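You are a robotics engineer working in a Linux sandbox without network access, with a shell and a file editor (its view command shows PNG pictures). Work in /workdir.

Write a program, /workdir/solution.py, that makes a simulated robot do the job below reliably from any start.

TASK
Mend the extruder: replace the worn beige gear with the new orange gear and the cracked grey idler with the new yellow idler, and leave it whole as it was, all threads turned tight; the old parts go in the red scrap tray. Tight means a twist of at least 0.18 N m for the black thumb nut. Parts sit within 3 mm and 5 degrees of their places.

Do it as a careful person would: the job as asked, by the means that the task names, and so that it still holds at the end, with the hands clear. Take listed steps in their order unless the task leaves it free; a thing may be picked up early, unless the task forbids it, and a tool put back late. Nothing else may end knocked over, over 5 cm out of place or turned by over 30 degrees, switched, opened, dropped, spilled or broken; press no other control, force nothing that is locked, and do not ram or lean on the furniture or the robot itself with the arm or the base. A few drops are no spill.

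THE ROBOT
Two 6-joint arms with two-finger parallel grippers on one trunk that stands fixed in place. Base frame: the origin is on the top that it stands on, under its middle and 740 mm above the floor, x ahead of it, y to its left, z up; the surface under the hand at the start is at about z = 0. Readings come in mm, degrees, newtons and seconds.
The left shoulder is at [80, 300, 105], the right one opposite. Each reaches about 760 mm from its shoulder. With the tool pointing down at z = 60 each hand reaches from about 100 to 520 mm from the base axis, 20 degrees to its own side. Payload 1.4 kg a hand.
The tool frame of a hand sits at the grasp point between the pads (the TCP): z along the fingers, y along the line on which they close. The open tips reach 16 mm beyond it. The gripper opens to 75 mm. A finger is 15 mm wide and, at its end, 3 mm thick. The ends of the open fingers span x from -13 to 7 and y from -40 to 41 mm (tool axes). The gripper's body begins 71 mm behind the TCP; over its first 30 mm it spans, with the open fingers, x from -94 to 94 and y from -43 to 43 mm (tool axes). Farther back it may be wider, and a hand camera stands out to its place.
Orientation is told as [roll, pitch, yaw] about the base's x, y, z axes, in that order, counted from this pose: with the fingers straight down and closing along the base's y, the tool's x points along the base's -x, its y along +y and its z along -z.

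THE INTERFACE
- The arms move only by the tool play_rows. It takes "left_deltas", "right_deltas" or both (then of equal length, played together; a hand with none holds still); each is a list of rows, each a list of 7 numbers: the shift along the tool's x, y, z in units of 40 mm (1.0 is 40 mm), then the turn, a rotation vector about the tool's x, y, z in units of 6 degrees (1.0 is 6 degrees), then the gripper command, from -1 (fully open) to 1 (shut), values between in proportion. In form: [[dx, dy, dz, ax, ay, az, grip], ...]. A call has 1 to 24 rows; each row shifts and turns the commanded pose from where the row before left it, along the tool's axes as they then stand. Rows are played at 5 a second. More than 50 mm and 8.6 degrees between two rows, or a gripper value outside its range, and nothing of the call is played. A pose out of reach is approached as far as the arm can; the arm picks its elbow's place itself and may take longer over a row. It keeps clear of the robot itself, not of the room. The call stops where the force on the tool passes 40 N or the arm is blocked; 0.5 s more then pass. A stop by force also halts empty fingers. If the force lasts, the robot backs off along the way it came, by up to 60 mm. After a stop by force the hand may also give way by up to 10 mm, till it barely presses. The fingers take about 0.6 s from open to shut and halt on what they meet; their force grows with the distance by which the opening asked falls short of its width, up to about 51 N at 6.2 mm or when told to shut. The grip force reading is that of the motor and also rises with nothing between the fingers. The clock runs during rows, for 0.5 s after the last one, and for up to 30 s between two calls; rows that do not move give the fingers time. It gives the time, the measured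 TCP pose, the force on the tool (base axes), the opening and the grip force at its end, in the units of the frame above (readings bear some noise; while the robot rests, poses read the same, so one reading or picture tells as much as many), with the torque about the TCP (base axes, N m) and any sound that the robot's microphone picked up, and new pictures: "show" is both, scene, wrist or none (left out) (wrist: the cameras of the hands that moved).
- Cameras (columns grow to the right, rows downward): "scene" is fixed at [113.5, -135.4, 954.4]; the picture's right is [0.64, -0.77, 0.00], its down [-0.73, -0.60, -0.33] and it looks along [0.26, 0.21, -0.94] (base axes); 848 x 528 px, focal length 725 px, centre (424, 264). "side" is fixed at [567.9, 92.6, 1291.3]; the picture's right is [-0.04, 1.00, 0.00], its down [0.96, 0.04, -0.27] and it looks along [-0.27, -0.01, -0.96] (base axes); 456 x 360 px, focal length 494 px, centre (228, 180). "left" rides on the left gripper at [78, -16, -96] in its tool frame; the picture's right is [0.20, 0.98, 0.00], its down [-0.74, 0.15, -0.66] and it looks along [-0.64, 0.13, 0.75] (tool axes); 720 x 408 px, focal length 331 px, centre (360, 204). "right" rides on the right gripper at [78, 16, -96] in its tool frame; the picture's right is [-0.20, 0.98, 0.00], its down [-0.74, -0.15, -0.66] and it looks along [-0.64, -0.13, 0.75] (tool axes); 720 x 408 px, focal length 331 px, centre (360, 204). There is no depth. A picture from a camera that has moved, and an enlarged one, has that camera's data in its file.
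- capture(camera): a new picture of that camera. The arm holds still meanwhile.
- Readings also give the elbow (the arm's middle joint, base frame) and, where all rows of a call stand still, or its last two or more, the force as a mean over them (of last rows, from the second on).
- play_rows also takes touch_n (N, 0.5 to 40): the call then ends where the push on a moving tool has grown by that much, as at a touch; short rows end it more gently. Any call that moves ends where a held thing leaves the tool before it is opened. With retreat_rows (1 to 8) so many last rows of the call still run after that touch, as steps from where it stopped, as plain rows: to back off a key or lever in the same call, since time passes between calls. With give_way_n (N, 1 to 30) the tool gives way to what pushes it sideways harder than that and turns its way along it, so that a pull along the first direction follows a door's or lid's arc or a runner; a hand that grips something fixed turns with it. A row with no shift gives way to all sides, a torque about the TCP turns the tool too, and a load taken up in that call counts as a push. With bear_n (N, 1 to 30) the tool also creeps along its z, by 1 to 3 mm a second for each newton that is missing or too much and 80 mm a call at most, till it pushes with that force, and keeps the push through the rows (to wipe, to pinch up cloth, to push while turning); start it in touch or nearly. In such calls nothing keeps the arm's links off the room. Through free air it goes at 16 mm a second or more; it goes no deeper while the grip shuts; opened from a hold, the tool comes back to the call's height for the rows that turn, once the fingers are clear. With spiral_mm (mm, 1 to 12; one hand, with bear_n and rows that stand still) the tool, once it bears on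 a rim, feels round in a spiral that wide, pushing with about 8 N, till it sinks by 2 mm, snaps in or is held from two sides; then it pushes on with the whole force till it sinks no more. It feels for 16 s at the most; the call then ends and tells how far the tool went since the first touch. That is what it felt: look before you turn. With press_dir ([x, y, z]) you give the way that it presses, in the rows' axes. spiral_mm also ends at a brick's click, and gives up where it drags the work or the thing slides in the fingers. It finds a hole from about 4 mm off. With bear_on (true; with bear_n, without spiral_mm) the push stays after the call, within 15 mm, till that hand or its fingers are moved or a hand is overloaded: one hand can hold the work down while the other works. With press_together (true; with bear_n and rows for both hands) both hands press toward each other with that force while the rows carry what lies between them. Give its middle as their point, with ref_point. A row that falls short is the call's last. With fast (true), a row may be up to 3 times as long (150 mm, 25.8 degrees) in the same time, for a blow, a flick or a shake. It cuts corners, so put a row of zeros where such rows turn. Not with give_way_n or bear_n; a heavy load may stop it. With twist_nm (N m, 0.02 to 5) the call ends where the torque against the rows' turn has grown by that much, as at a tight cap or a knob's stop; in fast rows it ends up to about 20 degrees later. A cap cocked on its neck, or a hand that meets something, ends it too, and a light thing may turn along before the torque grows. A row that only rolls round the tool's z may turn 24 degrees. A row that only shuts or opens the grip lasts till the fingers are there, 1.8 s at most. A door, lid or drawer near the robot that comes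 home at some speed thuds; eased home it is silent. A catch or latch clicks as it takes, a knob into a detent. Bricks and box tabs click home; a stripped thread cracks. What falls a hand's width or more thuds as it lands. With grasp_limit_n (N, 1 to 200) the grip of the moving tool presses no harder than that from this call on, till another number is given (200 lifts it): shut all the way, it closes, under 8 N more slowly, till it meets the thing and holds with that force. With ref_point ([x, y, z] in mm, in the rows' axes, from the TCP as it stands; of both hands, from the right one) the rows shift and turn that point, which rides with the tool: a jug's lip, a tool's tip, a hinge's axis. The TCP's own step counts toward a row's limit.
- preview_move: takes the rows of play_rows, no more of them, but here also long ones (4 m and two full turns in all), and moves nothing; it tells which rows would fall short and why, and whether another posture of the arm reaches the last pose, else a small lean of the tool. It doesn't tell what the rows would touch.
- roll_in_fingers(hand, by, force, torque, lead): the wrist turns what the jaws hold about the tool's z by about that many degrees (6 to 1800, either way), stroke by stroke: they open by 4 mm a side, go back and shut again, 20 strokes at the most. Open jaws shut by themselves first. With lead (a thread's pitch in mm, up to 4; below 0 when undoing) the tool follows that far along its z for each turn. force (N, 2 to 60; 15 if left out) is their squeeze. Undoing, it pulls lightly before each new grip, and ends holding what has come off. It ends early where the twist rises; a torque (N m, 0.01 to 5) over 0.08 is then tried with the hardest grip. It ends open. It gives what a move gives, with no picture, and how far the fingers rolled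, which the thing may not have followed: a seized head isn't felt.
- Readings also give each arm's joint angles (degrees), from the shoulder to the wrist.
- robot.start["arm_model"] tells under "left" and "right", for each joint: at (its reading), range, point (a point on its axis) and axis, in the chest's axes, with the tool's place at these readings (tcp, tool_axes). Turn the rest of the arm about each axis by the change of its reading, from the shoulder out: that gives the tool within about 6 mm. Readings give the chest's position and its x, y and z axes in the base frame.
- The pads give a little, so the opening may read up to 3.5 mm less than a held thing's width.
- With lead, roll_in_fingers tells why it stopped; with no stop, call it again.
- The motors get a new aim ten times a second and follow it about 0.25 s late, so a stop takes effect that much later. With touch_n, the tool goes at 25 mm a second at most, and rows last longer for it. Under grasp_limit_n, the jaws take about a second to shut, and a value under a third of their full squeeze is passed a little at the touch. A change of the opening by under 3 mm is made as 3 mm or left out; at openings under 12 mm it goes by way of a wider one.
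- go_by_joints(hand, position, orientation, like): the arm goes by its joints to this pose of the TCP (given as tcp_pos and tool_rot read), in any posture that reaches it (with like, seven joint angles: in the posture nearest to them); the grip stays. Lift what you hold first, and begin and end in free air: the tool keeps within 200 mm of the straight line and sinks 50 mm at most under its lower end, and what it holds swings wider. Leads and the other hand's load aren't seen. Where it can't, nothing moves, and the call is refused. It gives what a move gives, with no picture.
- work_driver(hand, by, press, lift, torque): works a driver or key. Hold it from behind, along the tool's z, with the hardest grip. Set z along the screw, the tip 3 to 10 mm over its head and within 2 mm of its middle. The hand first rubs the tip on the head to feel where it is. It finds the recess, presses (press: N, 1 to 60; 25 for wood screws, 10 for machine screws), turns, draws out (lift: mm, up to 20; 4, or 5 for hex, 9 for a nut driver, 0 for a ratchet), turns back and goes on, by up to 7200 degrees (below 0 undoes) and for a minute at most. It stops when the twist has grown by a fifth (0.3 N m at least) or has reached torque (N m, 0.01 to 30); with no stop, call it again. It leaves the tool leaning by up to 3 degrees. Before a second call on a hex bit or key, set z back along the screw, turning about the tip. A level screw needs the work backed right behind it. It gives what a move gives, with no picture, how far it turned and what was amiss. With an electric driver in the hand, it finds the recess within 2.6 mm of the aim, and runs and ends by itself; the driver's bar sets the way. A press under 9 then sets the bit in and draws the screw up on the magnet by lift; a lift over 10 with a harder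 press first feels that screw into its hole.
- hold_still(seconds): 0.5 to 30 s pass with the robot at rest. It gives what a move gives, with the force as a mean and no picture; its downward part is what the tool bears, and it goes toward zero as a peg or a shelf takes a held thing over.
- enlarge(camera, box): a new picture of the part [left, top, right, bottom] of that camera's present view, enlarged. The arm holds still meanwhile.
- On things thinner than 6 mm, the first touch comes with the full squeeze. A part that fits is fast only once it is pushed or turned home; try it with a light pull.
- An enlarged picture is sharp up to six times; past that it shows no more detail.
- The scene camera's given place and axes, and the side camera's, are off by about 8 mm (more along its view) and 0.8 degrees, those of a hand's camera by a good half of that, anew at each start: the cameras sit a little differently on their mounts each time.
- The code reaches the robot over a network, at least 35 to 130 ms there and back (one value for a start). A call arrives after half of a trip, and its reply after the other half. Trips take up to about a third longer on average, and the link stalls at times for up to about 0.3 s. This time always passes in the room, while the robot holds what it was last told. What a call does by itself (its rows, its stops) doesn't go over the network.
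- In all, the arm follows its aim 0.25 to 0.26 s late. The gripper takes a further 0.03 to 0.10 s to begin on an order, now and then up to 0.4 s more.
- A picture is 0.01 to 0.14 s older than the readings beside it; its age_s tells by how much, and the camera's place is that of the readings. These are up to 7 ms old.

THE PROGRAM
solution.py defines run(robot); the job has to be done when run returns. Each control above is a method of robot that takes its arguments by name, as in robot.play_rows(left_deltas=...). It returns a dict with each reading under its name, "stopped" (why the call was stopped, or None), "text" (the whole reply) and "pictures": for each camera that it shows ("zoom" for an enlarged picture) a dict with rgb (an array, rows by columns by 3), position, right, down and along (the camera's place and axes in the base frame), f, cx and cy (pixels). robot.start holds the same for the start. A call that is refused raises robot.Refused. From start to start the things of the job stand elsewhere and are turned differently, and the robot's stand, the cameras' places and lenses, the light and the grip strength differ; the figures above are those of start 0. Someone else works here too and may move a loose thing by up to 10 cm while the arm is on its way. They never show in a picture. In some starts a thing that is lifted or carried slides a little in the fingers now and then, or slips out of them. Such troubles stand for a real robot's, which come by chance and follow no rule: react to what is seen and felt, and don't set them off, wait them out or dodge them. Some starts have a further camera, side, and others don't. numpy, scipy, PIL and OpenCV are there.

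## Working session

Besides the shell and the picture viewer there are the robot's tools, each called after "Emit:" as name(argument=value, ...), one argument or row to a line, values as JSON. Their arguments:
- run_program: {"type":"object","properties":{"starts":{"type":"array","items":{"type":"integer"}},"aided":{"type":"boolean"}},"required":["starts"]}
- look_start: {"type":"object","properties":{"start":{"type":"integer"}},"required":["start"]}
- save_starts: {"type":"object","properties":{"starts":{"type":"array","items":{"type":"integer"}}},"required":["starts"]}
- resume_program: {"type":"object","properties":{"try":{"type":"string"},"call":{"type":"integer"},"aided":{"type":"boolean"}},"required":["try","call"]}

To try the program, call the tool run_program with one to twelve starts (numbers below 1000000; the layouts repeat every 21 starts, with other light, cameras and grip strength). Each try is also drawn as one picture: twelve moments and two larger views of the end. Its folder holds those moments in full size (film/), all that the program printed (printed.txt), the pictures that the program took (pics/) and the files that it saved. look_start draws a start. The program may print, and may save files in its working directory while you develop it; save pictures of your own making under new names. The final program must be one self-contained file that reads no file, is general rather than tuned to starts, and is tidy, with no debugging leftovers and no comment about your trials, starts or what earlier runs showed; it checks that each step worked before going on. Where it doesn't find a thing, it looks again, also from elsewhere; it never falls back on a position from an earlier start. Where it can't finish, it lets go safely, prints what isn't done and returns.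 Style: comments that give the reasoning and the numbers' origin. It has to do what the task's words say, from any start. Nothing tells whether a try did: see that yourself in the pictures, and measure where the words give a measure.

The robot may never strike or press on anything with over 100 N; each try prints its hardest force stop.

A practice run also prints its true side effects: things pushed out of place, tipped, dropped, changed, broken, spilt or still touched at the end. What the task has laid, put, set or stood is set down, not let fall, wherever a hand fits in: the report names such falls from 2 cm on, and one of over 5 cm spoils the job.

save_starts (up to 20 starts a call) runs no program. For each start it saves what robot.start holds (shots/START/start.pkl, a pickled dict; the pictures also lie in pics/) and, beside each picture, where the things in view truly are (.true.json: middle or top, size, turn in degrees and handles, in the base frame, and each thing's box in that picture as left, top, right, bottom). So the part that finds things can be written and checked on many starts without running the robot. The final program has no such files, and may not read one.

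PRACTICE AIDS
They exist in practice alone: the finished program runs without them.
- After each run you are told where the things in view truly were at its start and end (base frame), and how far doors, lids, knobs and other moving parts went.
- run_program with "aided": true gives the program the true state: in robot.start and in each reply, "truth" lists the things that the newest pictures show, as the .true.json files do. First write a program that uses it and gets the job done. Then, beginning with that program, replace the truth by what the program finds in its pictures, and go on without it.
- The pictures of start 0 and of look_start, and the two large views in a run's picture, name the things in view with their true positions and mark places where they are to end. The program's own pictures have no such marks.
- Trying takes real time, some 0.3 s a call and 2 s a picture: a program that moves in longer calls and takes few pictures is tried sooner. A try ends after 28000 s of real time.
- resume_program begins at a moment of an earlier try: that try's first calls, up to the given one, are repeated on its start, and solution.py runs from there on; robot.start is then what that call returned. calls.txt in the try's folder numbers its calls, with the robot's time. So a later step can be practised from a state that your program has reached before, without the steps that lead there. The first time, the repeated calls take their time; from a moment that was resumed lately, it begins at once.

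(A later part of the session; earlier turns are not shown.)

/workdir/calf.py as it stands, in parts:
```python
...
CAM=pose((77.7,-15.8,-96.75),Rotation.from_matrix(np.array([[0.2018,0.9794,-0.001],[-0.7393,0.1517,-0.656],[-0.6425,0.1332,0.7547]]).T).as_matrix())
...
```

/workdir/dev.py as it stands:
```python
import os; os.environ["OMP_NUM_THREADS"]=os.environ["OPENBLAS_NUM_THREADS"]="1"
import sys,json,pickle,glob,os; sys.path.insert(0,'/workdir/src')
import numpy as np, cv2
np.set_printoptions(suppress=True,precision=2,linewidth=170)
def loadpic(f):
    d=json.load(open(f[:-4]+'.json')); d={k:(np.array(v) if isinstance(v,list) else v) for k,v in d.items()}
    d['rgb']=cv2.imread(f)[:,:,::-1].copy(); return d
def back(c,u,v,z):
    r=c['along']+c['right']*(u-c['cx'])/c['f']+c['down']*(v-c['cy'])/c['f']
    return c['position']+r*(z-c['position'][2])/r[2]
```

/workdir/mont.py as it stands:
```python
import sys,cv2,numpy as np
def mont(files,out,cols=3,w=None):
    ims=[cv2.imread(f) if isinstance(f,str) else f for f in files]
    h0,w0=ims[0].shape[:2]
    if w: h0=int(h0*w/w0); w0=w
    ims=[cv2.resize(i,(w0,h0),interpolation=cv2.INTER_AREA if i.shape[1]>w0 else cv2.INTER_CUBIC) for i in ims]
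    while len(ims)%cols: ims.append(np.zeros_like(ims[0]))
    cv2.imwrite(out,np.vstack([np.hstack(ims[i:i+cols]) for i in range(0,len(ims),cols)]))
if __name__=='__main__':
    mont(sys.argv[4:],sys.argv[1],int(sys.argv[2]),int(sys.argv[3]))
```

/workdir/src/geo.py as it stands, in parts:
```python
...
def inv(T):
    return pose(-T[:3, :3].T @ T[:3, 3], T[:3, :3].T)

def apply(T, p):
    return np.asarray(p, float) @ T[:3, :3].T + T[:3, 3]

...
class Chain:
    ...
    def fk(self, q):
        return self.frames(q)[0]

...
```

View /workdir/v/m1.png

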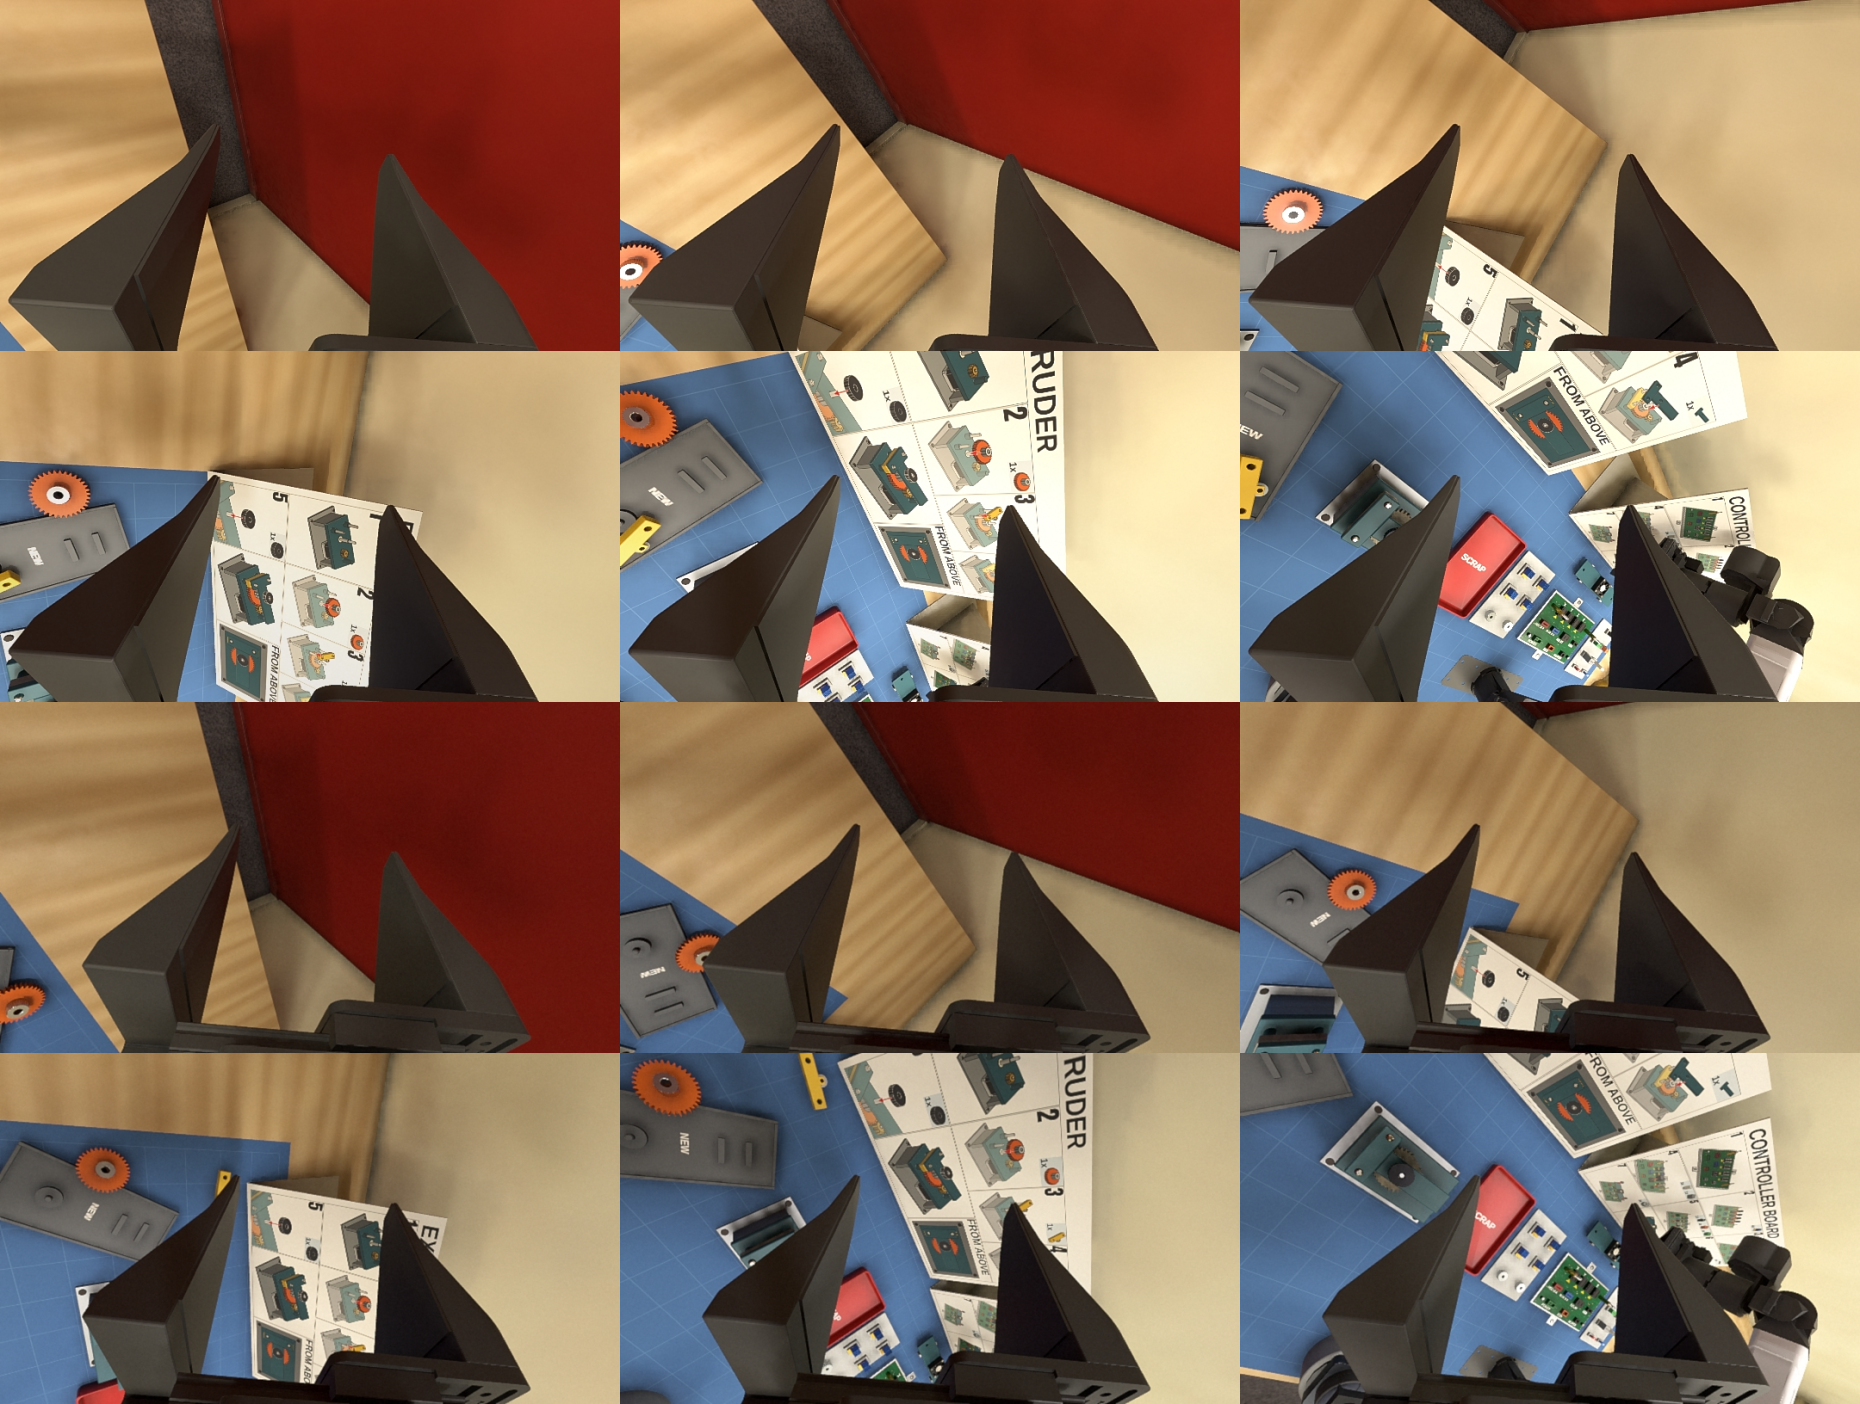

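```bash
cd /workdir; cat > sv.py <<'E'
from cal import *
from calf import CAM
st=pickle.load(open('shots/0/start.pkl','rb')); ch=Chain(st)
g=np.array([(60+r*np.cos(a),300+r*np.sin(a),15) for r in range(110,470,20) for a in np.radians(np.arange(-85,86,4))]); g=g[(g[:,0]<450)&(g[:,1]>-110)&(g[:,1]<680)]
off=np.array([(0,0,0),(35,0,0),(-35,0,0),(0,35,0),(0,-35,0)])
def seen(q):
    C=ch.fk(np.array(q,float))@CAM; p=apply(inv(C),g[:,None]+off); u=360+331*p[...,0]/p[...,2]; v=204+331*p[...,1]/p[...,2]
    ok=(u>0)&(u<720)&(v>0)&(v<408)&(p[...,2]>0)&(p[...,2]<520)
    ok&=~((v>150)&(abs(u-350)<10+(v-150)*.75))
    return ok.all(1)
res=[]
for q2 in (-40,-30,-20,-10):
  for pitch in (0,5,10,15):
    for j5 in (105,115,125):
      for j6 in (-60,-75,-90,-105):
        q=[0,q2,180-pitch-85-q2,85,j5,j6]
        for a0 in (-75,-60,-45):
            n=sum(seen([a]+q[1:]).astype(int) for a in np.linspace(a0,75,6))
            T=ch.fk(np.array(q,float))
            res.append(((n>0).mean()+.3*(n>1).mean(),(n>0).mean(),a0,q,T[:3,3].round(),(T@CAM)[:3,3].round()))
res.sort(key=lambda r:-r[0])
for r in res[:10]: print(r)
E
python3 sv.py
```

```text
(np.float64(1.1356338028169013), np.float64(0.9492957746478873), -75, [0, -20, 100, 85, 105, -60], array([258., 380., 232.]), array([179., 412., 324.]))
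(np.float64(1.1329577464788732), np.float64(0.952112676056338), -60, [0, -30, 110, 85, 105, -60], array([216., 380., 213.]), array([137., 412., 304.]))
(np.float64(1.126901408450704), np.float64(0.9464788732394366), -75, [0, -30, 110, 85, 105, -60], array([216., 380., 213.]), array([137., 412., 304.]))
(np.float64(1.1192957746478873), np.float64(0.9380281690140845), -60, [0, -20, 100, 85, 105, -60], array([258., 380., 232.]), array([179., 412., 324.]))
(np.float64(1.118450704225352), np.float64(0.9422535211267605), -75, [0, -10, 90, 85, 105, -75], array([312., 384., 248.]), array([249., 428., 347.]))
(np.float64(1.117887323943662), np.float64(0.9450704225352112), -75, [0, -20, 105, 85, 105, -60], array([246., 380., 209.]), array([175., 412., 307.]))
(np.float64(1.1094366197183099), np.float64(0.9366197183098591), -60, [0, -20, 105, 85, 105, -60], array([246., 380., 209.]), array([175., 412., 307.]))
(np.float64(1.1015492957746478), np.float64(0.9507042253521126), -45, [0, -40, 120, 85, 105, -60], array([178., 380., 186.]), array([ 99., 412., 278.]))
(np.float64(1.0966197183098592), np.float64(0.9225352112676056), -45, [0, -30, 110, 85, 105, -60], array([216., 380., 213.]), array([137., 412., 304.]))
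(np.float64(1.0946478873239436), np.float64(0.9366197183098591), -60, [0, -30, 115, 85, 105, -60], array([204., 380., 190.]), array([134., 412., 288.]))
```

```bash
cd /workdir && ls -la . src runs && cat src/geo.py
```

```text
.:
total 362116
drwxr-xr-x  8 agent agent      4096 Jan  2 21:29 .
drwxr-xr-x 22 root  root       4096 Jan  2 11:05 ..
-rw-r--r--  1 agent agent      4373 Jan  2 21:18 cal.py
-rw-r--r--  1 agent agent 185351095 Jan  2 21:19 cal1.pkl
-rw-r--r--  1 agent agent      2560 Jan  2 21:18 cal1.py
-rw-r--r--  1 agent agent 185351030 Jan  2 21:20 cal2.pkl
-rw-r--r--  1 agent agent      1103 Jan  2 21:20 cal2.py
-rw-r--r--  1 agent agent      4038 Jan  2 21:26 calf.py
-rw-r--r--  1 agent agent       558 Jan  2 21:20 dev.py
-rw-r--r--  1 agent agent      1600 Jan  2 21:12 k0.py
-rw-r--r--  1 agent agent       680 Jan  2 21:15 k1.py
-rw-r--r--  1 agent agent      1028 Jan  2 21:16 m0.py
-rw-r--r--  1 agent agent       544 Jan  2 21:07 mont.py
drwxr-xr-x  2 agent agent      4096 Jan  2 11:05 pics
drwxr-xr-x 10 agent agent      4096 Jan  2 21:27 runs
drwxr-xr-x 42 agent agent      4096 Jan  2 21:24 shots
-rw-r--r--  1 agent agent      5308 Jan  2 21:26 solution.py
drwxr-xr-x  2 agent agent      4096 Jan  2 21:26 src
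drwxr-xr-x  3 agent agent      4096 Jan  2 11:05 start0
-rw-r--r--  1 agent agent      1082 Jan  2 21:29 sv.py
-rw-r--r--  1 agent agent       722 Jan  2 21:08 tab.py
drwxr-xr-x  2 agent agent      4096 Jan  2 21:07 v

runs:
total 40
drwxr-xr-x 10 agent agent 4096 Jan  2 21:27 .
drwxr-xr-x  8 agent agent 4096 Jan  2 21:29 ..
drwxr-xr-x  4 agent agent 4096 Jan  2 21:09 002_start0
drwxr-xr-x  4 agent agent 4096 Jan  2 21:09 002_start1
drwxr-xr-x  4 agent agent 4096 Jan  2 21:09 002_start3
drwxr-xr-x  4 agent agent 4096 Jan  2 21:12 003_start3
drwxr-xr-x  4 agent agent 4096 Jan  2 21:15 004_start3
drwxr-xr-x  4 agent agent 4096 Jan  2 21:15 004_start6
drwxr-xr-x  4 agent agent 4096 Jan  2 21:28 006_start7
drwxr-xr-x  4 agent agent 4096 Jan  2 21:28 006_start8

src:
total 28
drwxr-xr-x 2 agent agent 4096 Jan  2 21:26 .
drwxr-xr-x 8 agent agent 4096 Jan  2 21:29 ..
-rw-r--r-- 1 agent agent 2414 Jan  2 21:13 exp1.py
-rw-r--r-- 1 agent agent 3048 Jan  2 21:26 exp2.py
-rw-r--r-- 1 agent agent 2260 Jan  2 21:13 geo.py
-rw-r--r-- 1 agent agent 5100 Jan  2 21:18 track.py
import numpy as np
import cv2
from scipy.spatial.transform import Rotation

def rotvec(v):
    return cv2.Rodrigues(np.radians(np.asarray(v, float)))[0]

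def turn_of(R):
    return Rotation.from_matrix(R[:3, :3]).as_rotvec(degrees=True)

def pose(p=(0, 0, 0), R=np.eye(3)):
    T = np.eye(4)
    T[:3, :3], T[:3, 3] = R, p
    return T

def inv(T):
    return pose(-T[:3, :3].T @ T[:3, 3], T[:3, :3].T)

def apply(T, p):
    return np.asarray(p, float) @ T[:3, :3].T + T[:3, 3]

DOWN = np.diag([-1.0, 1.0, -1.0])

def tool_axes(roll, pitch, yaw):
    return Rotation.from_euler('xyz', [roll, pitch, yaw], degrees=True).as_matrix() @ DOWN

JOINTS = [0, 1, 3, 4, 5, 6]

class Chain:
    def __init__(self, start):
        m = start['arm_model']['left']
        chest = np.array(start['chest position'])
        self.at = np.array(m['at'])[JOINTS]
        self.lo, self.hi = np.array(m['range'])[JOINTS].T
        self.points = np.array(m['point'])[JOINTS] + chest
        axes = np.array(m['axis'])[JOINTS]
        self.axes = axes / np.linalg.norm(axes, axis=1)[:, None]
        self.tool = pose(m['tcp'] + chest, Rotation.from_matrix(np.array(m['tool_axes']).T).as_matrix())

    def frames(self, q):
        T, points, axes = np.eye(4), [], []
        for p, a, d in zip(self.points, self.axes, q - self.at):
            points.append(apply(T, p))
            axes.append(T[:3, :3] @ a)
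            R = rotvec(a * d)
            T = T @ pose(p - R @ p, R)
        return T @ self.tool, np.array(points), np.array(axes)

    def fk(self, q):
        return self.frames(q)[0]

    def jacobian(self, q):
        T, points, axes = self.frames(q)
        return T, np.vstack([np.radians(np.cross(axes, T[:3, 3] - points)).T, axes.T])

    def ik(self, T, q):
        q = np.array(q, float)
        for _ in range(40):
            now, J = self.jacobian(q)
            e = np.r_[T[:3, 3] - now[:3, 3], turn_of(T[:3, :3] @ now[:3, :3].T)]
            if np.abs(e).max() < 0.002:
                return q
            step = np.linalg.solve(J.T @ J + 1e-4 * np.eye(6), J.T @ e)
            q += step * min(1.0, 20 / np.abs(step).max())
        return None

    def margin(self, q):
        return -99.0 if q is None else min((q - self.lo).min(), (self.hi - q).min())
```

```bash
cd /workdir && cat src/track.py && cat cal.py && cat dev.py mont.py
```

```text
from geo import *  # DEV
Z = np.array([0.0, 0.0, 1.0])

class Solid:
    """A convex piece of a part: planes for what it hides, sample points for its edges."""

    def __init__(self, colour, normals, offsets, edges=(), bevel=0.0, barrel=None, weight=1.0):
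        self.colour, self.bevel, self.barrel, self.weight = colour, bevel, barrel, weight
        self.normals, self.offsets = np.array(normals, float), np.array(offsets, float)
        self.edges = np.concatenate(edges) if len(edges) else np.zeros((0, 4, 3))


def box(colour, x, y, z, bevel=1.0, weight=1.0, counts=None):
    span, eye, edges = np.array([x, y, z], float), np.eye(3), []
    for a in range(3):
        b, c = (a + 1) % 3, (a + 2) % 3
        length = span[a, 1] - span[a, 0] - 2 * bevel - 1
        n = int(length / 2.5) if counts is None else counts[a]
        along = span[a].mean() + length * ((np.arange(n) + 0.5) / max(n, 1) - 0.5)
        for i in (0, 1):
            for j in (0, 1):
                e = np.zeros((n, 4, 3))
                e[:, 0, a], e[:, 0, b], e[:, 0, c] = along, span[b, i], span[c, j]
                e[:, 1], e[:, 2], e[:, 3] = eye[a], eye[b] * (2 * i - 1), eye[c] * (2 * j - 1)
                edges.append(e)
    return Solid(colour, np.r_[eye, -eye], np.r_[span[:, 1], -span[:, 0]], edges, bevel, weight=weight)


def ring(x, y, r, z, n, face, side):
    a = (np.arange(n) + 0.5) * 2 * np.pi / n
    out = np.c_[np.cos(a), np.sin(a), 0 * a]
    return np.stack([[x, y, z] + r * out, np.cross(Z, out), np.tile(face * Z, (n, 1)), side * out], axis=1)


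def cylinder(colour, x, y, r, z, bevel=0.0, weight=1.0, n=None):
    n = n or int(max(12, 2.5 * r))
    out = ring(0, 0, 1, 0, 20, 1, 1)[:, 0]
    edges = [ring(x, y, r, z[1], n, 1, 1), ring(x, y, r, z[0], n, -1, 1)]
    return Solid(colour, np.r_[out, [Z, -Z]], np.r_[out[:, :2] @ [x, y] + r, z[1], -z[0]], edges, bevel,
                 (x, y, r, z[0] + bevel, z[1] - bevel), weight)


def hole(colour, x, y, r, z, weight=1.0):
    """Only the rim of a hole: it hides nothing."""
    e = ring(x, y, r, z, 14, 1, -1)
    e[:, 3] = 0.9 * Z + 0.1 * e[:, 3]
    return Solid(colour, np.zeros((0, 3)), [], [e], weight=weight)


class View:
    """A picture with its lens. Poses that go with it are told in the camera's axes."""

    def __init__(self, picture):
        self.rgb = np.asarray(picture['rgb']).astype(np.float32)
        self.f, self.c = float(picture['f']), np.array([picture['cx'], picture['cy']], float) - 0.5
        axes = np.array([picture['right'], picture['down'], picture['along']]).T
        self.read = pose(picture['position'], Rotation.from_matrix(axes).as_matrix())
        self.size = np.array(self.rgb.shape[1::-1])

    def project(self, p):
        return self.c + self.f * p[..., :2] / np.maximum(p[..., 2:], 1.0)

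    def rays(self, uv):
        uv = np.asarray(uv, float)
        return np.concatenate([(uv - self.c) / self.f, np.ones(uv.shape[:-1] + (1,))], axis=-1)

    def holds(self, uv, margin=0):
        return ((uv >= margin) & (uv <= self.size - 1 - margin)).all(axis=-1)


def first_hit(scene, rays, shrink=0.0):
    """Depth and solid of what each ray from the camera meets first. scene: [(solids, pose)]."""
    depth, colour = np.full(len(rays), np.inf), np.full(len(rays), -1)
    for solids, T in scene:
        eye, d = inv(T)[:3, 3], rays @ T[:3, :3]
        for s in solids:
            if not len(s.offsets):
                continue
            rate = d @ s.normals.T
            rate[np.abs(rate) < 1e-9] = 1e-9
            t = (s.offsets - shrink - s.normals @ eye) / rate
            enter, leave = np.where(rate < 0, t, 0).max(axis=1), np.where(rate > 0, t, np.inf).min(axis=1)
            hit = (enter < leave) & (enter < depth)
            depth[hit], colour[hit] = enter[hit], s.colour
    return depth, colour


def unit(v):
    return v / np.maximum(np.linalg.norm(v, axis=-1, keepdims=True), 1e-9)


def edge_points(solids, T):
    """Edge samples as seen from the camera, in the part's axes: point, outward direction, and so on."""
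    eye, rows = inv(T)[:3, 3], []
    for k, s in enumerate(solids):
        if not s.weight:
            continue
        p, t, a, b = s.edges.transpose(1, 0, 2)
        p = p - s.bevel * (a + b)
        ray = unit(p - eye)
        fa, fb = (ray * a).sum(1) < 0, (ray * b).sum(1) < 0
        out = unit(np.cross(t, ray))
        out *= np.where((out * (a + b)).sum(1) < 0, -1, 1)[:, None]
        rim = fa != fb
        p = p + s.bevel * np.where(rim[:, None], out, unit(a + b))
        rows.append(np.c_[p, out, rim, fa | fb, np.full(len(p), k)])
        if s.barrel:
            x, y, r, z0, z1 = s.barrel
            to = eye[:2] - [x, y]
            half = np.arccos(min(1.0, r / np.hypot(*to)))
            z = z0 + (z1 - z0) * (np.arange(4) + 0.5) / 4
            for a in np.arctan2(to[1], to[0]) + np.array([half, -half]):
                out = np.tile([np.cos(a), np.sin(a), 0], (len(z), 1))
                rows.append(np.c_[out[:, :2] * r + [x, y], z, out, np.tile([1, z1 - z0 > 4, k], (len(z), 1))])
    return np.concatenate(rows)
from dev import *
from track import *
from scipy.optimize import least_squares
def visible(v,solids,T,others=(),margin=4):
    E=edge_points(solids,T); p=apply(T,E[:,:3]); uv=v.project(p)
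    ok=(E[:,7]>0)&v.holds(uv,margin)&(p[:,2]>20)
    sc=[(solids,T)]+list(others)
    d,_=first_hit(sc,p/p[:,2:],0.45)
    ok&=d>p[:,2]-0.5
    n=unit(v.project(p+0.1*E[:,3:6]@T[:3,:3].T)-uv)
    return E,uv,n,ok
def profiles(v,uv,n,R,img=None):
    s=np.arange(-R-2,R+3); t=np.c_[-n[:,1],n[:,0]]
    acc=0
    for k in (-2,-1,0,1,2):
        xy=(uv[:,None]+s[None,:,None]*n[:,None]+k*t[:,None]).astype(np.float32)
        acc=acc+cv2.remap(v.rgb if img is None else img,xy[...,0],xy[...,1],cv2.INTER_LINEAR,borderMode=cv2.BORDER_REPLICATE)
    return acc/5
def measure(v,uv,n,R,sig):
    P=profiles(v,uv,n,R)
    g=np.linalg.norm(P[:,2:]-P[:,:-2],axis=2)
    L=np.log(P+8); d=L[:,2:]-L[:,:-2]; m=d.mean(2,keepdims=True)
    st=np.sqrt((m[...,0]**2)*0.5+((d-m)**2).sum(2)*3)[:,1:-1]
    c=g[:,1:-1]; peak=(c>=g[:,:-2])&(c>g[:,2:])
    s=np.arange(-R,R+1)
    sc=peak*np.minimum(st,0.25)*np.exp(-s**2/2/sig**2)
    i=sc.argmax(1); r=np.arange(len(i))
    a,b,cc=g[r,i],g[r,i+1],g[r,i+2]
    off=s[i]+np.clip(0.5*(a-cc)/np.minimum(a-2*b+cc,-1e-6),-.5,.5)
    return off,np.clip((st[r,i]-0.03)/0.1,0,1)*peak[r,i]
def step(T,x,c): return T@pose(c)@pose(x[:3],rotvec(x[3:]))@pose(-c)
def fit(v,solids,T,others=(),Rs=(12,12,8,8,5,5,3,3,3)):
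    for R in Rs:
        E,uv,n,ok=visible(v,solids,T,others); E,uv,n=E[ok],uv[ok],n[ok]
        off,w=measure(v,uv,n,R,R*.6); w=w*np.where(E[:,6]>0,1,.3)
        c=E[:,:3].mean(0)
        J=np.array([((v.project(apply(step(T,1e-3*e,c),E[:,:3]))-uv)*n).sum(1)*1e3 for e in np.eye(6)]).T
        x=np.zeros(6)
        for k in range(8):
            r=off-J@x; ww=w/(1+(r/max(.6,R/4))**2)**2
            x=np.linalg.solve(J.T@(J*ww[:,None])+.3*np.eye(6),J.T@(ww*off))
        T=step(T,x,c)
    return T,np.mean(w*(abs(r)<1))
def shift_search(v,solids,T,others=(),rad=60):
    E,uv,n,ok=visible(v,solids,T,others); ok&=E[:,6]>0; uv,n=uv[ok],n[ok]
    L=cv2.GaussianBlur(np.log(v.rgb+8),(0,0),1.5); m=L.mean(2,keepdims=True); F=np.concatenate([m*.5,(L-m)*1.7],2)
    gx=np.gradient(F,axis=1);gy=np.gradient(F,axis=0)
    maps=[]
    for b in range(12):
        a=b*np.pi/12; g=np.linalg.norm(gx*np.cos(a)+gy*np.sin(a),axis=2)-np.linalg.norm(-gx*np.sin(a)+gy*np.cos(a),axis=2)
        maps.append(np.pad(cv2.GaussianBlur(np.clip(g,0,.05),(0,0),3),rad))
    b=np.round(np.arctan2(n[:,1],n[:,0])/np.pi*12).astype(int)%12
    acc=0
    for (u,w),k in zip(uv.round().astype(int),b): acc=acc+maps[k][w:w+2*rad+1,u:u+2*rad+1]
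    j,i=np.unravel_index(acc.argmax(),acc.shape)
    c=uv.mean(0); a=unit(v.rays(c)); bb=unit(v.rays(c+[i-rad,j-rad]))
    return pose(R=rotvec(np.degrees(np.cross(a,bb))))@T
def draw(v,solids,T,others=(),im=None,col=None):
    im=v.rgb[:,:,::-1].astype(np.uint8).copy() if im is None else im
    E,uv,n,ok=visible(v,solids,T,others)
    for p,r in zip(uv[ok],E[ok,6]): cv2.circle(im,tuple((p*16).astype(int)),14,col or ((0,255,0) if r else (255,0,255)),-1,cv2.LINE_AA,4)
    return im
def joint_fit(build,par,free,obs,iters=4,R=4,ff=False):
    """obs: list of [view,T,others]; fits params and poses"""
    for it in range(iters):
        S=build(par); Ss=[build({**par,k:par[k]+1e-2}) for k in free]
        H=np.eye(len(free)+1)*.5; H[-1,-1]=1e9 if not ff else .5; g=np.zeros(len(free)+1); rs=[]
        for o in obs:
            v,T,oth=o; T,_=fit(v,S,T,oth,(R,R-1,R-1)); o[1]=T
            E,uv,n,ok=visible(v,S,T,oth); E,uv,n=E[ok],uv[ok],n[ok]
            off,w=measure(v,uv,n,R,R*.6); w=w*np.where(E[:,6]>0,1,.3)/(1+(off/(R/3))**2)**2
            c=E[:,:3].mean(0)
            J=np.array([((v.project(apply(step(T,1e-3*e,c),E[:,:3]))-uv)*n).sum(1)*1e3 for e in np.eye(6)]).T
            K=np.array([((v.project(apply(T,edge_points(s,T)[ok,:3]))-uv)*n).sum(1)*1e2 for s in Ss]+[((uv-v.c)*n).sum(1)*.01]).T
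            K[abs(K)>60]=0
            sw=np.sqrt(w)[:,None]; J=J*sw;K=K*sw;y=off*sw[:,0]
            Q,_=np.linalg.qr(J); K=K-Q@(Q.T@K); H+=K.T@K; g+=K.T@y; rs.append(np.sqrt((y**2).sum()/w.sum()))
        x=np.linalg.solve(H,g); sd=np.sqrt(np.diag(np.linalg.inv(H)))
        for k,d in zip(free,x): par[k]+=d
    print('rms',np.mean(rs),'f%',x[-1]); print(' '.join(f'{k}={par[k]:.2f}({s:.2f})' for k,s in zip(free,sd)))
import os; os.environ["OMP_NUM_THREADS"]=os.environ["OPENBLAS_NUM_THREADS"]="1"
import sys,json,pickle,glob,os; sys.path.insert(0,'/workdir/src')
import numpy as np, cv2
np.set_printoptions(suppress=True,precision=2,linewidth=170)
def loadpic(f):
    d=json.load(open(f[:-4]+'.json')); d={k:(np.array(v) if isinstance(v,list) else v) for k,v in d.items()}
    d['rgb']=cv2.imread(f)[:,:,::-1].copy(); return d
def back(c,u,v,z):
    r=c['along']+c['right']*(u-c['cx'])/c['f']+c['down']*(v-c['cy'])/c['f']
    return c['position']+r*(z-c['position'][2])/r[2]
import sys,cv2,numpy as np
def mont(files,out,cols=3,w=None):
    ims=[cv2.imread(f) if isinstance(f,str) else f for f in files]
    h0,w0=ims[0].shape[:2]
    if w: h0=int(h0*w/w0); w0=w
    ims=[cv2.resize(i,(w0,h0),interpolation=cv2.INTER_AREA if i.shape[1]>w0 else cv2.INTER_CUBIC) for i in ims]
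    while len(ims)%cols: ims.append(np.zeros_like(ims[0]))
    cv2.imwrite(out,np.vstack([np.hstack(ims[i:i+cols]) for i in range(0,len(ims),cols)]))
if __name__=='__main__':
    mont(sys.argv[4:],sys.argv[1],int(sys.argv[2]),int(sys.argv[3]))
```

```bash
cd /workdir && cat src/exp2.py && cat calf.py && cat cal2.py
```

```text
import pickle
np.set_printoptions(suppress=True,precision=2,linewidth=170)
def run(robot):
    ch=Chain(robot.start)
    st={'q':ch.ik(pose(robot.start['left_tcp_pos'],tool_axes(*robot.start['left_tool_rot'])),ch.at)}
    log=[]
    def meas(r): return ch.ik(pose(r['left_tcp_pos'],tool_axes(*r['left_tool_rot'])),st['q'])
    def play(qs,tag,show=None,still=1):
        rows=[];C=ch.fk(st['q'])
        for q in qs:
            N=ch.fk(q);d=inv(C)@N;rows.append(list(d[:3,3]/40)+list(turn_of(d)/6)+[-1]);C=N
        rows+=[[0]*6+[-1]]*still
        st['q']=np.array(qs[-1],float)
        kw={'show':show} if show else {}
        r=robot.play_rows(left_deltas=rows,**kw)
        if 'reach' in r['text'] or r['stopped']: print(tag,r['stopped'],[l for l in r['text'].split('\n') if 'reach' in l])
        log.append((tag,st['q'].copy(),meas(r),r)); return r
    def joint(q,tag,show=None):
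        q=np.array(q,float);q0=st['q'];k=int(np.ceil(abs(q-q0).max()/5))
        return play([q0+(q-q0)*(i+1)/k for i in range(k)],tag,show)
    joint([0,0,85,84,90,0],'up')
    for j6,j5 in ((-90,65),(-90,115)):
        print(j6,j5,ch.fk(np.array([0,-5,70,85,j5,j6])))
    joint([0,-5,70,85,90,-90],'s')
    for j5 in (65,115):
        T=ch.fk(np.array([0,-5,70,85,j5,-90.]))
        if T[1,2]>0: J5=j5
    joint([-70,-5,70,85,J5,-90],'survey','wrist')
    for a in (-45,-20,5,30,55):
        joint([a,-5,70,85,J5,-90],'survey','wrist')
    joint([30,-5,70,85,90,-90],'s')
    P=pose((280,130,150),tool_axes(0,0,-90)); q0=ch.ik(P,st['q']); print(q0)
    joint(q0,'s')
    rng=np.random.default_rng(0)
    L=np.array([.35,.6,.85,.55,.55,.65])
    def report(tag,errs):
        e=np.array(errs); print(tag,'mean',e.mean(0),'sd',e.std(0))
    def err(q,P): return np.r_[log[-1][2]-q,np.array(log[-1][3]['left_tcp_pos'])-P[:3,3]]
    def tgt():
        Q=P.copy();Q[:3,3]+=rng.uniform(-2,2,3);return ch.ik(Q,q0),Q
    sg=np.array([1,1,1,-1,1,1])
    for name,ramp in (('fast',[2.5,2.5,0]),('mid',[2.5,2.5,1.6,.8,0]),('slow',[2.5,2.5,2,1.5,1,.75,.5,.25,0])):
        es=[]
        for i in range(8):
            q,Q=tgt(); play([q+sg*(L-a) for a in ramp],name); es.append(err(q,Q))
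        report(name,es)
    for name,amp in (('dither',[2.4,-2.4,2,-2,1.7,-1.7,1.4,-1.4,1.1,-1.1,.8,-.8,0]),('dither2',[2.2,2.2,-2,-2,1.7,1.7,-1.4,-1.4,1.2,1.2,-1,-1,0])):
        es=[]
        for i in range(8):
            q,Q=tgt(); play([q+sg*L*a for a in amp],name); es.append(err(q,Q))
        report(name,es)
    # fine steps in one joint
    for j in (0,2,3,4):
        q=q0.copy(); q[j]-=2; play([q],'b'); out=[]
        for i in range(16):
            q=q.copy();q[j]+=.2 if i>3 else .5; play([q],'fine',still=0); out.append(log[-1][2][j]-q0[j])
        print('fine',j,np.array(out)); play([q0],'b')
    es=[]
    for i in range(5):
        q,Q=tgt(); r=robot.go_by_joints(hand='left',position=list(Q[:3,3]),orientation=[0,0,-90]); print(r['time'],np.array(r['left_tcp_pos'])-Q[:3,3],meas(r)-q)
    print(r['text'])
    pickle.dump((robot.start,log),open('log.pkl','wb'))
from cal import *
from mont import mont
def slab(colour,a,b,tip=False,n=8):
    """a,b: (x0,x1,y0,y1,z)"""
    V=np.array([[(r[i],r[2+j],r[4]) for i,j in ((0,0),(1,0),(1,1),(0,1))] for r in (a,b)],float)
    mid=V.mean((0,1)); N=[]
    for k in range(4):
        m=unit(np.cross(V[0,(k+1)%4]-V[0,k],V[1,k]-V[0,k])); N.append(m*np.sign(m@(V[0,k]-mid)))
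    up=Z*np.sign(a[4]-b[4]); edges=[]
    def line(p,q,n1,n2,n):
        t=(np.arange(n)[:,None]+.5)/n
        edges.append(np.stack([p+t*(q-p)]+[np.tile(w,(n,1)) for w in (unit(q-p),n1,n2)],1))
    for k in range(4):
        line(V[0,k],V[1,k],N[k-1],N[k],n)
        if tip: line(V[0,k],V[0,(k+1)%4],N[k],up,3)
    return Solid(colour,N+[up,-up],[N[k]@V[0,k] for k in range(4)]+[up@V[0,0],-up@V[1,0]],edges)
ZS=[16,13,4,-6,-18,-30,-42,-52]
par=dict(xf=6,xft=5,toe=.03,z0=16)
for i,(xh,s) in enumerate(zip([-6,-9,-19,-28,-39,-50,-84,-95],[2.6,3.3,5,6.5,10.5,15.7,20.6,24])): par[f'x{i}']=xh;par[f's{i}']=s
def build(p,w):
    S=[]
    for sg in (-1,1):
        R=[(p[f'x{i}'],p['xf'] if i else p['xft'],sg*(w/2+p['toe']*(16-z)),sg*(w/2+p[f's{i}']),z if i else p['z0']) for i,z in enumerate(ZS)]
        S+=[slab(0,R[i],R[i+1],i==0,3 if i==0 else 9) for i in range(len(R)-1)]
    return S
CAM=pose((77.7,-15.8,-96.75),Rotation.from_matrix(np.array([[0.2018,0.9794,-0.001],[-0.7393,0.1517,-0.656],[-0.6425,0.1332,0.7547]]).T).as_matrix())
if __name__=='__main__':
    obs=[]
    for s in list(range(20))+list(range(21,41)):
        st=pickle.load(open(f'shots/{s}/start.pkl','rb')); obs.append([[(View(st['pictures']['left']),75.)],np.zeros(6),inv(CAM),np.array([2.5]*3+[.3]*3)])
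    for s in (3,6):
        st,L=pickle.load(open(f'runs/004_start{s}/log.pkl','rb'))
        for tag,C,q,r in L:
            if tag=='f':
                w=r['left_gripper_width'];TT=pose(r['left_tcp_pos'],tool_axes(*r['left_tool_rot']))
                obs[s][0].append((View(r['pictures']['left']),w))
            if False:
                v=View(r['pictures']['zoom']); obs.append([[(v,w)],np.zeros(6),inv(v.read)@TT,np.array([20]*3+[3]*3)])
    def P(o): return pose(o[1][:3],rotvec(o[1][3:]))@o[2] if o[3][0]<5 else o[2]@pose(o[1][:3],rotvec(o[1][3:]))
    for o in obs:
        v,w=o[0][0]; S=build(par,w); T=shift_search(v,S,o[2],rad=40 if o[3][0]<5 else 70)
        d=T[:3,3]-o[2][:3,3]; o[1][:3]=d if o[3][0]<5 else o[2][:3,:3].T@d
    free=[k for k in par if k!='z0']
    for it,R in enumerate([14,14,10,10,8,8,6,6,4,4,3,3,3,3]):
        H=np.eye(len(free))*(1e6 if it<2 else 2); g=np.zeros(len(free)); keep=[];rs=[]
        cache={}
        for o in obs:
            T=P(o);Js=[];Ks=[];ys=[]
            for v,w in o[0]:
                w=round(w)
                if w not in cache: cache[w]=[build(par,w)]+[build({**par,k:par[k]+1e-3},w) for k in free]
                S=cache[w][0]
                E,uv,n,ok=visible(v,S,T); ok&=E[:,6]>0; E,uv,n=E[ok],uv[ok],n[ok]
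                off,wt=measure(v,uv,n,R,R*.6); sw=np.sqrt(wt/(1+(off/(R/2.5))**2)**2)*.5
                J=np.array([((v.project(apply(P([0,o[1]+1e-3*e,o[2],o[3]]),E[:,:3]))-uv)*n).sum(1)*1e3 for e in np.eye(6)]).T
                K=np.array([((v.project(apply(T,np.concatenate([s.edges[:,0] for s in Sx])[ok]))-uv)*n).sum(1)*1e3 for Sx in cache[w][1:]]).T
                Js.append(J*sw[:,None]);Ks.append(K*sw[:,None]);ys.append(off*sw); rs.append(np.sqrt(((off*sw)**2).sum()/(sw**2).sum()))
            J=np.vstack(Js+[np.diag(1/o[3])]);K=np.vstack(Ks+[np.zeros((6,len(free)))]);y=np.concatenate(ys+[-o[1]/o[3]])
            Q,_=np.linalg.qr(J); K2=K-Q@(Q.T@K); H+=K2.T@K2; g+=K2.T@y; keep.append((J,K,y))
        x=np.linalg.solve(H,g)
        for k,d in zip(free,x): par[k]+=d
        for o,(J,K,y) in zip(obs,keep): o[1]+=np.linalg.lstsq(J,y-K@x,rcond=None)[0]
    print(np.mean(rs),{k:round(float(v),2) for k,v in par.items()})
    X=np.array([o[1] for o in obs[:40]]); print(X.mean(0),X.std(0),abs(X).max(0))
    mont([draw(o[0][-1][0],build(par,o[0][-1][1]),P(o)) for o in [obs[i] for i in (0,3,8,11)]],'v/m1.png',2,720)
from cal1 import *
par,obs=pickle.load(open('cal1.pkl','rb'))
par.update(bx=50,by0=-78,by1=58,bz=4,sx=43,sy0=-71,sy1=51,sr=4.2,sz=6,dx=38,dy0=-70,dy1=48,dz0=44,dz1=54,db=1.5,wx=36,wy1=46,wy0=-68,wt=8,
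 cx=14,cy0=-60,cy1=19,cz0=80,cz1=88,tx=32,ty0=20,ty1=40,tz0=80,tz1=87,cb=1.2,ix=33,iy0=22,iy1=38,iz0=67,iz1=80,nr=12.8,nz0=91,nz1=100.5,px=24,py=30,pr=3,pz=92,hr=3.7,postr=5,posty=-54,br=6)
S=build(par)
for k,o in enumerate(obs):
    v=o[0]
    T=o[1]@pose((0,0,70))
    T[:3,3]/=1.025
    T=T@pose((0,0,-70))
    if k==1: T=shift_search(v,S,inv(v.read)@pose((280,330,0)),rad=90)
    o[1],q=fit(v,S,T,Rs=(10,10,8,8,5,5,3,3) if k<3 else (5,5,3,3))
free=[k for k in par if k not in('cz1','tx','cy0','ty1','ix','px','py')]
joint_fit(build,par,free,obs,3,4)
joint_fit(build,par,free,obs,2,3)
S=build(par)
mont([draw(v,S,T) for v,T,_ in obs[:3]+[obs[10]]],'v/m1.png',2,848)
pickle.dump((par,obs),open('cal2.pkl','wb'))
for v,T,_ in obs[3:]:
    C=pose((280,330,0))@inv(T)
    tip=np.array([0,0,125.])
    print(int(v.f),apply(v.read,tip),'dpos',apply(C,tip)-apply(v.read,tip),'drot',turn_of(C@inv(v.read)))
```

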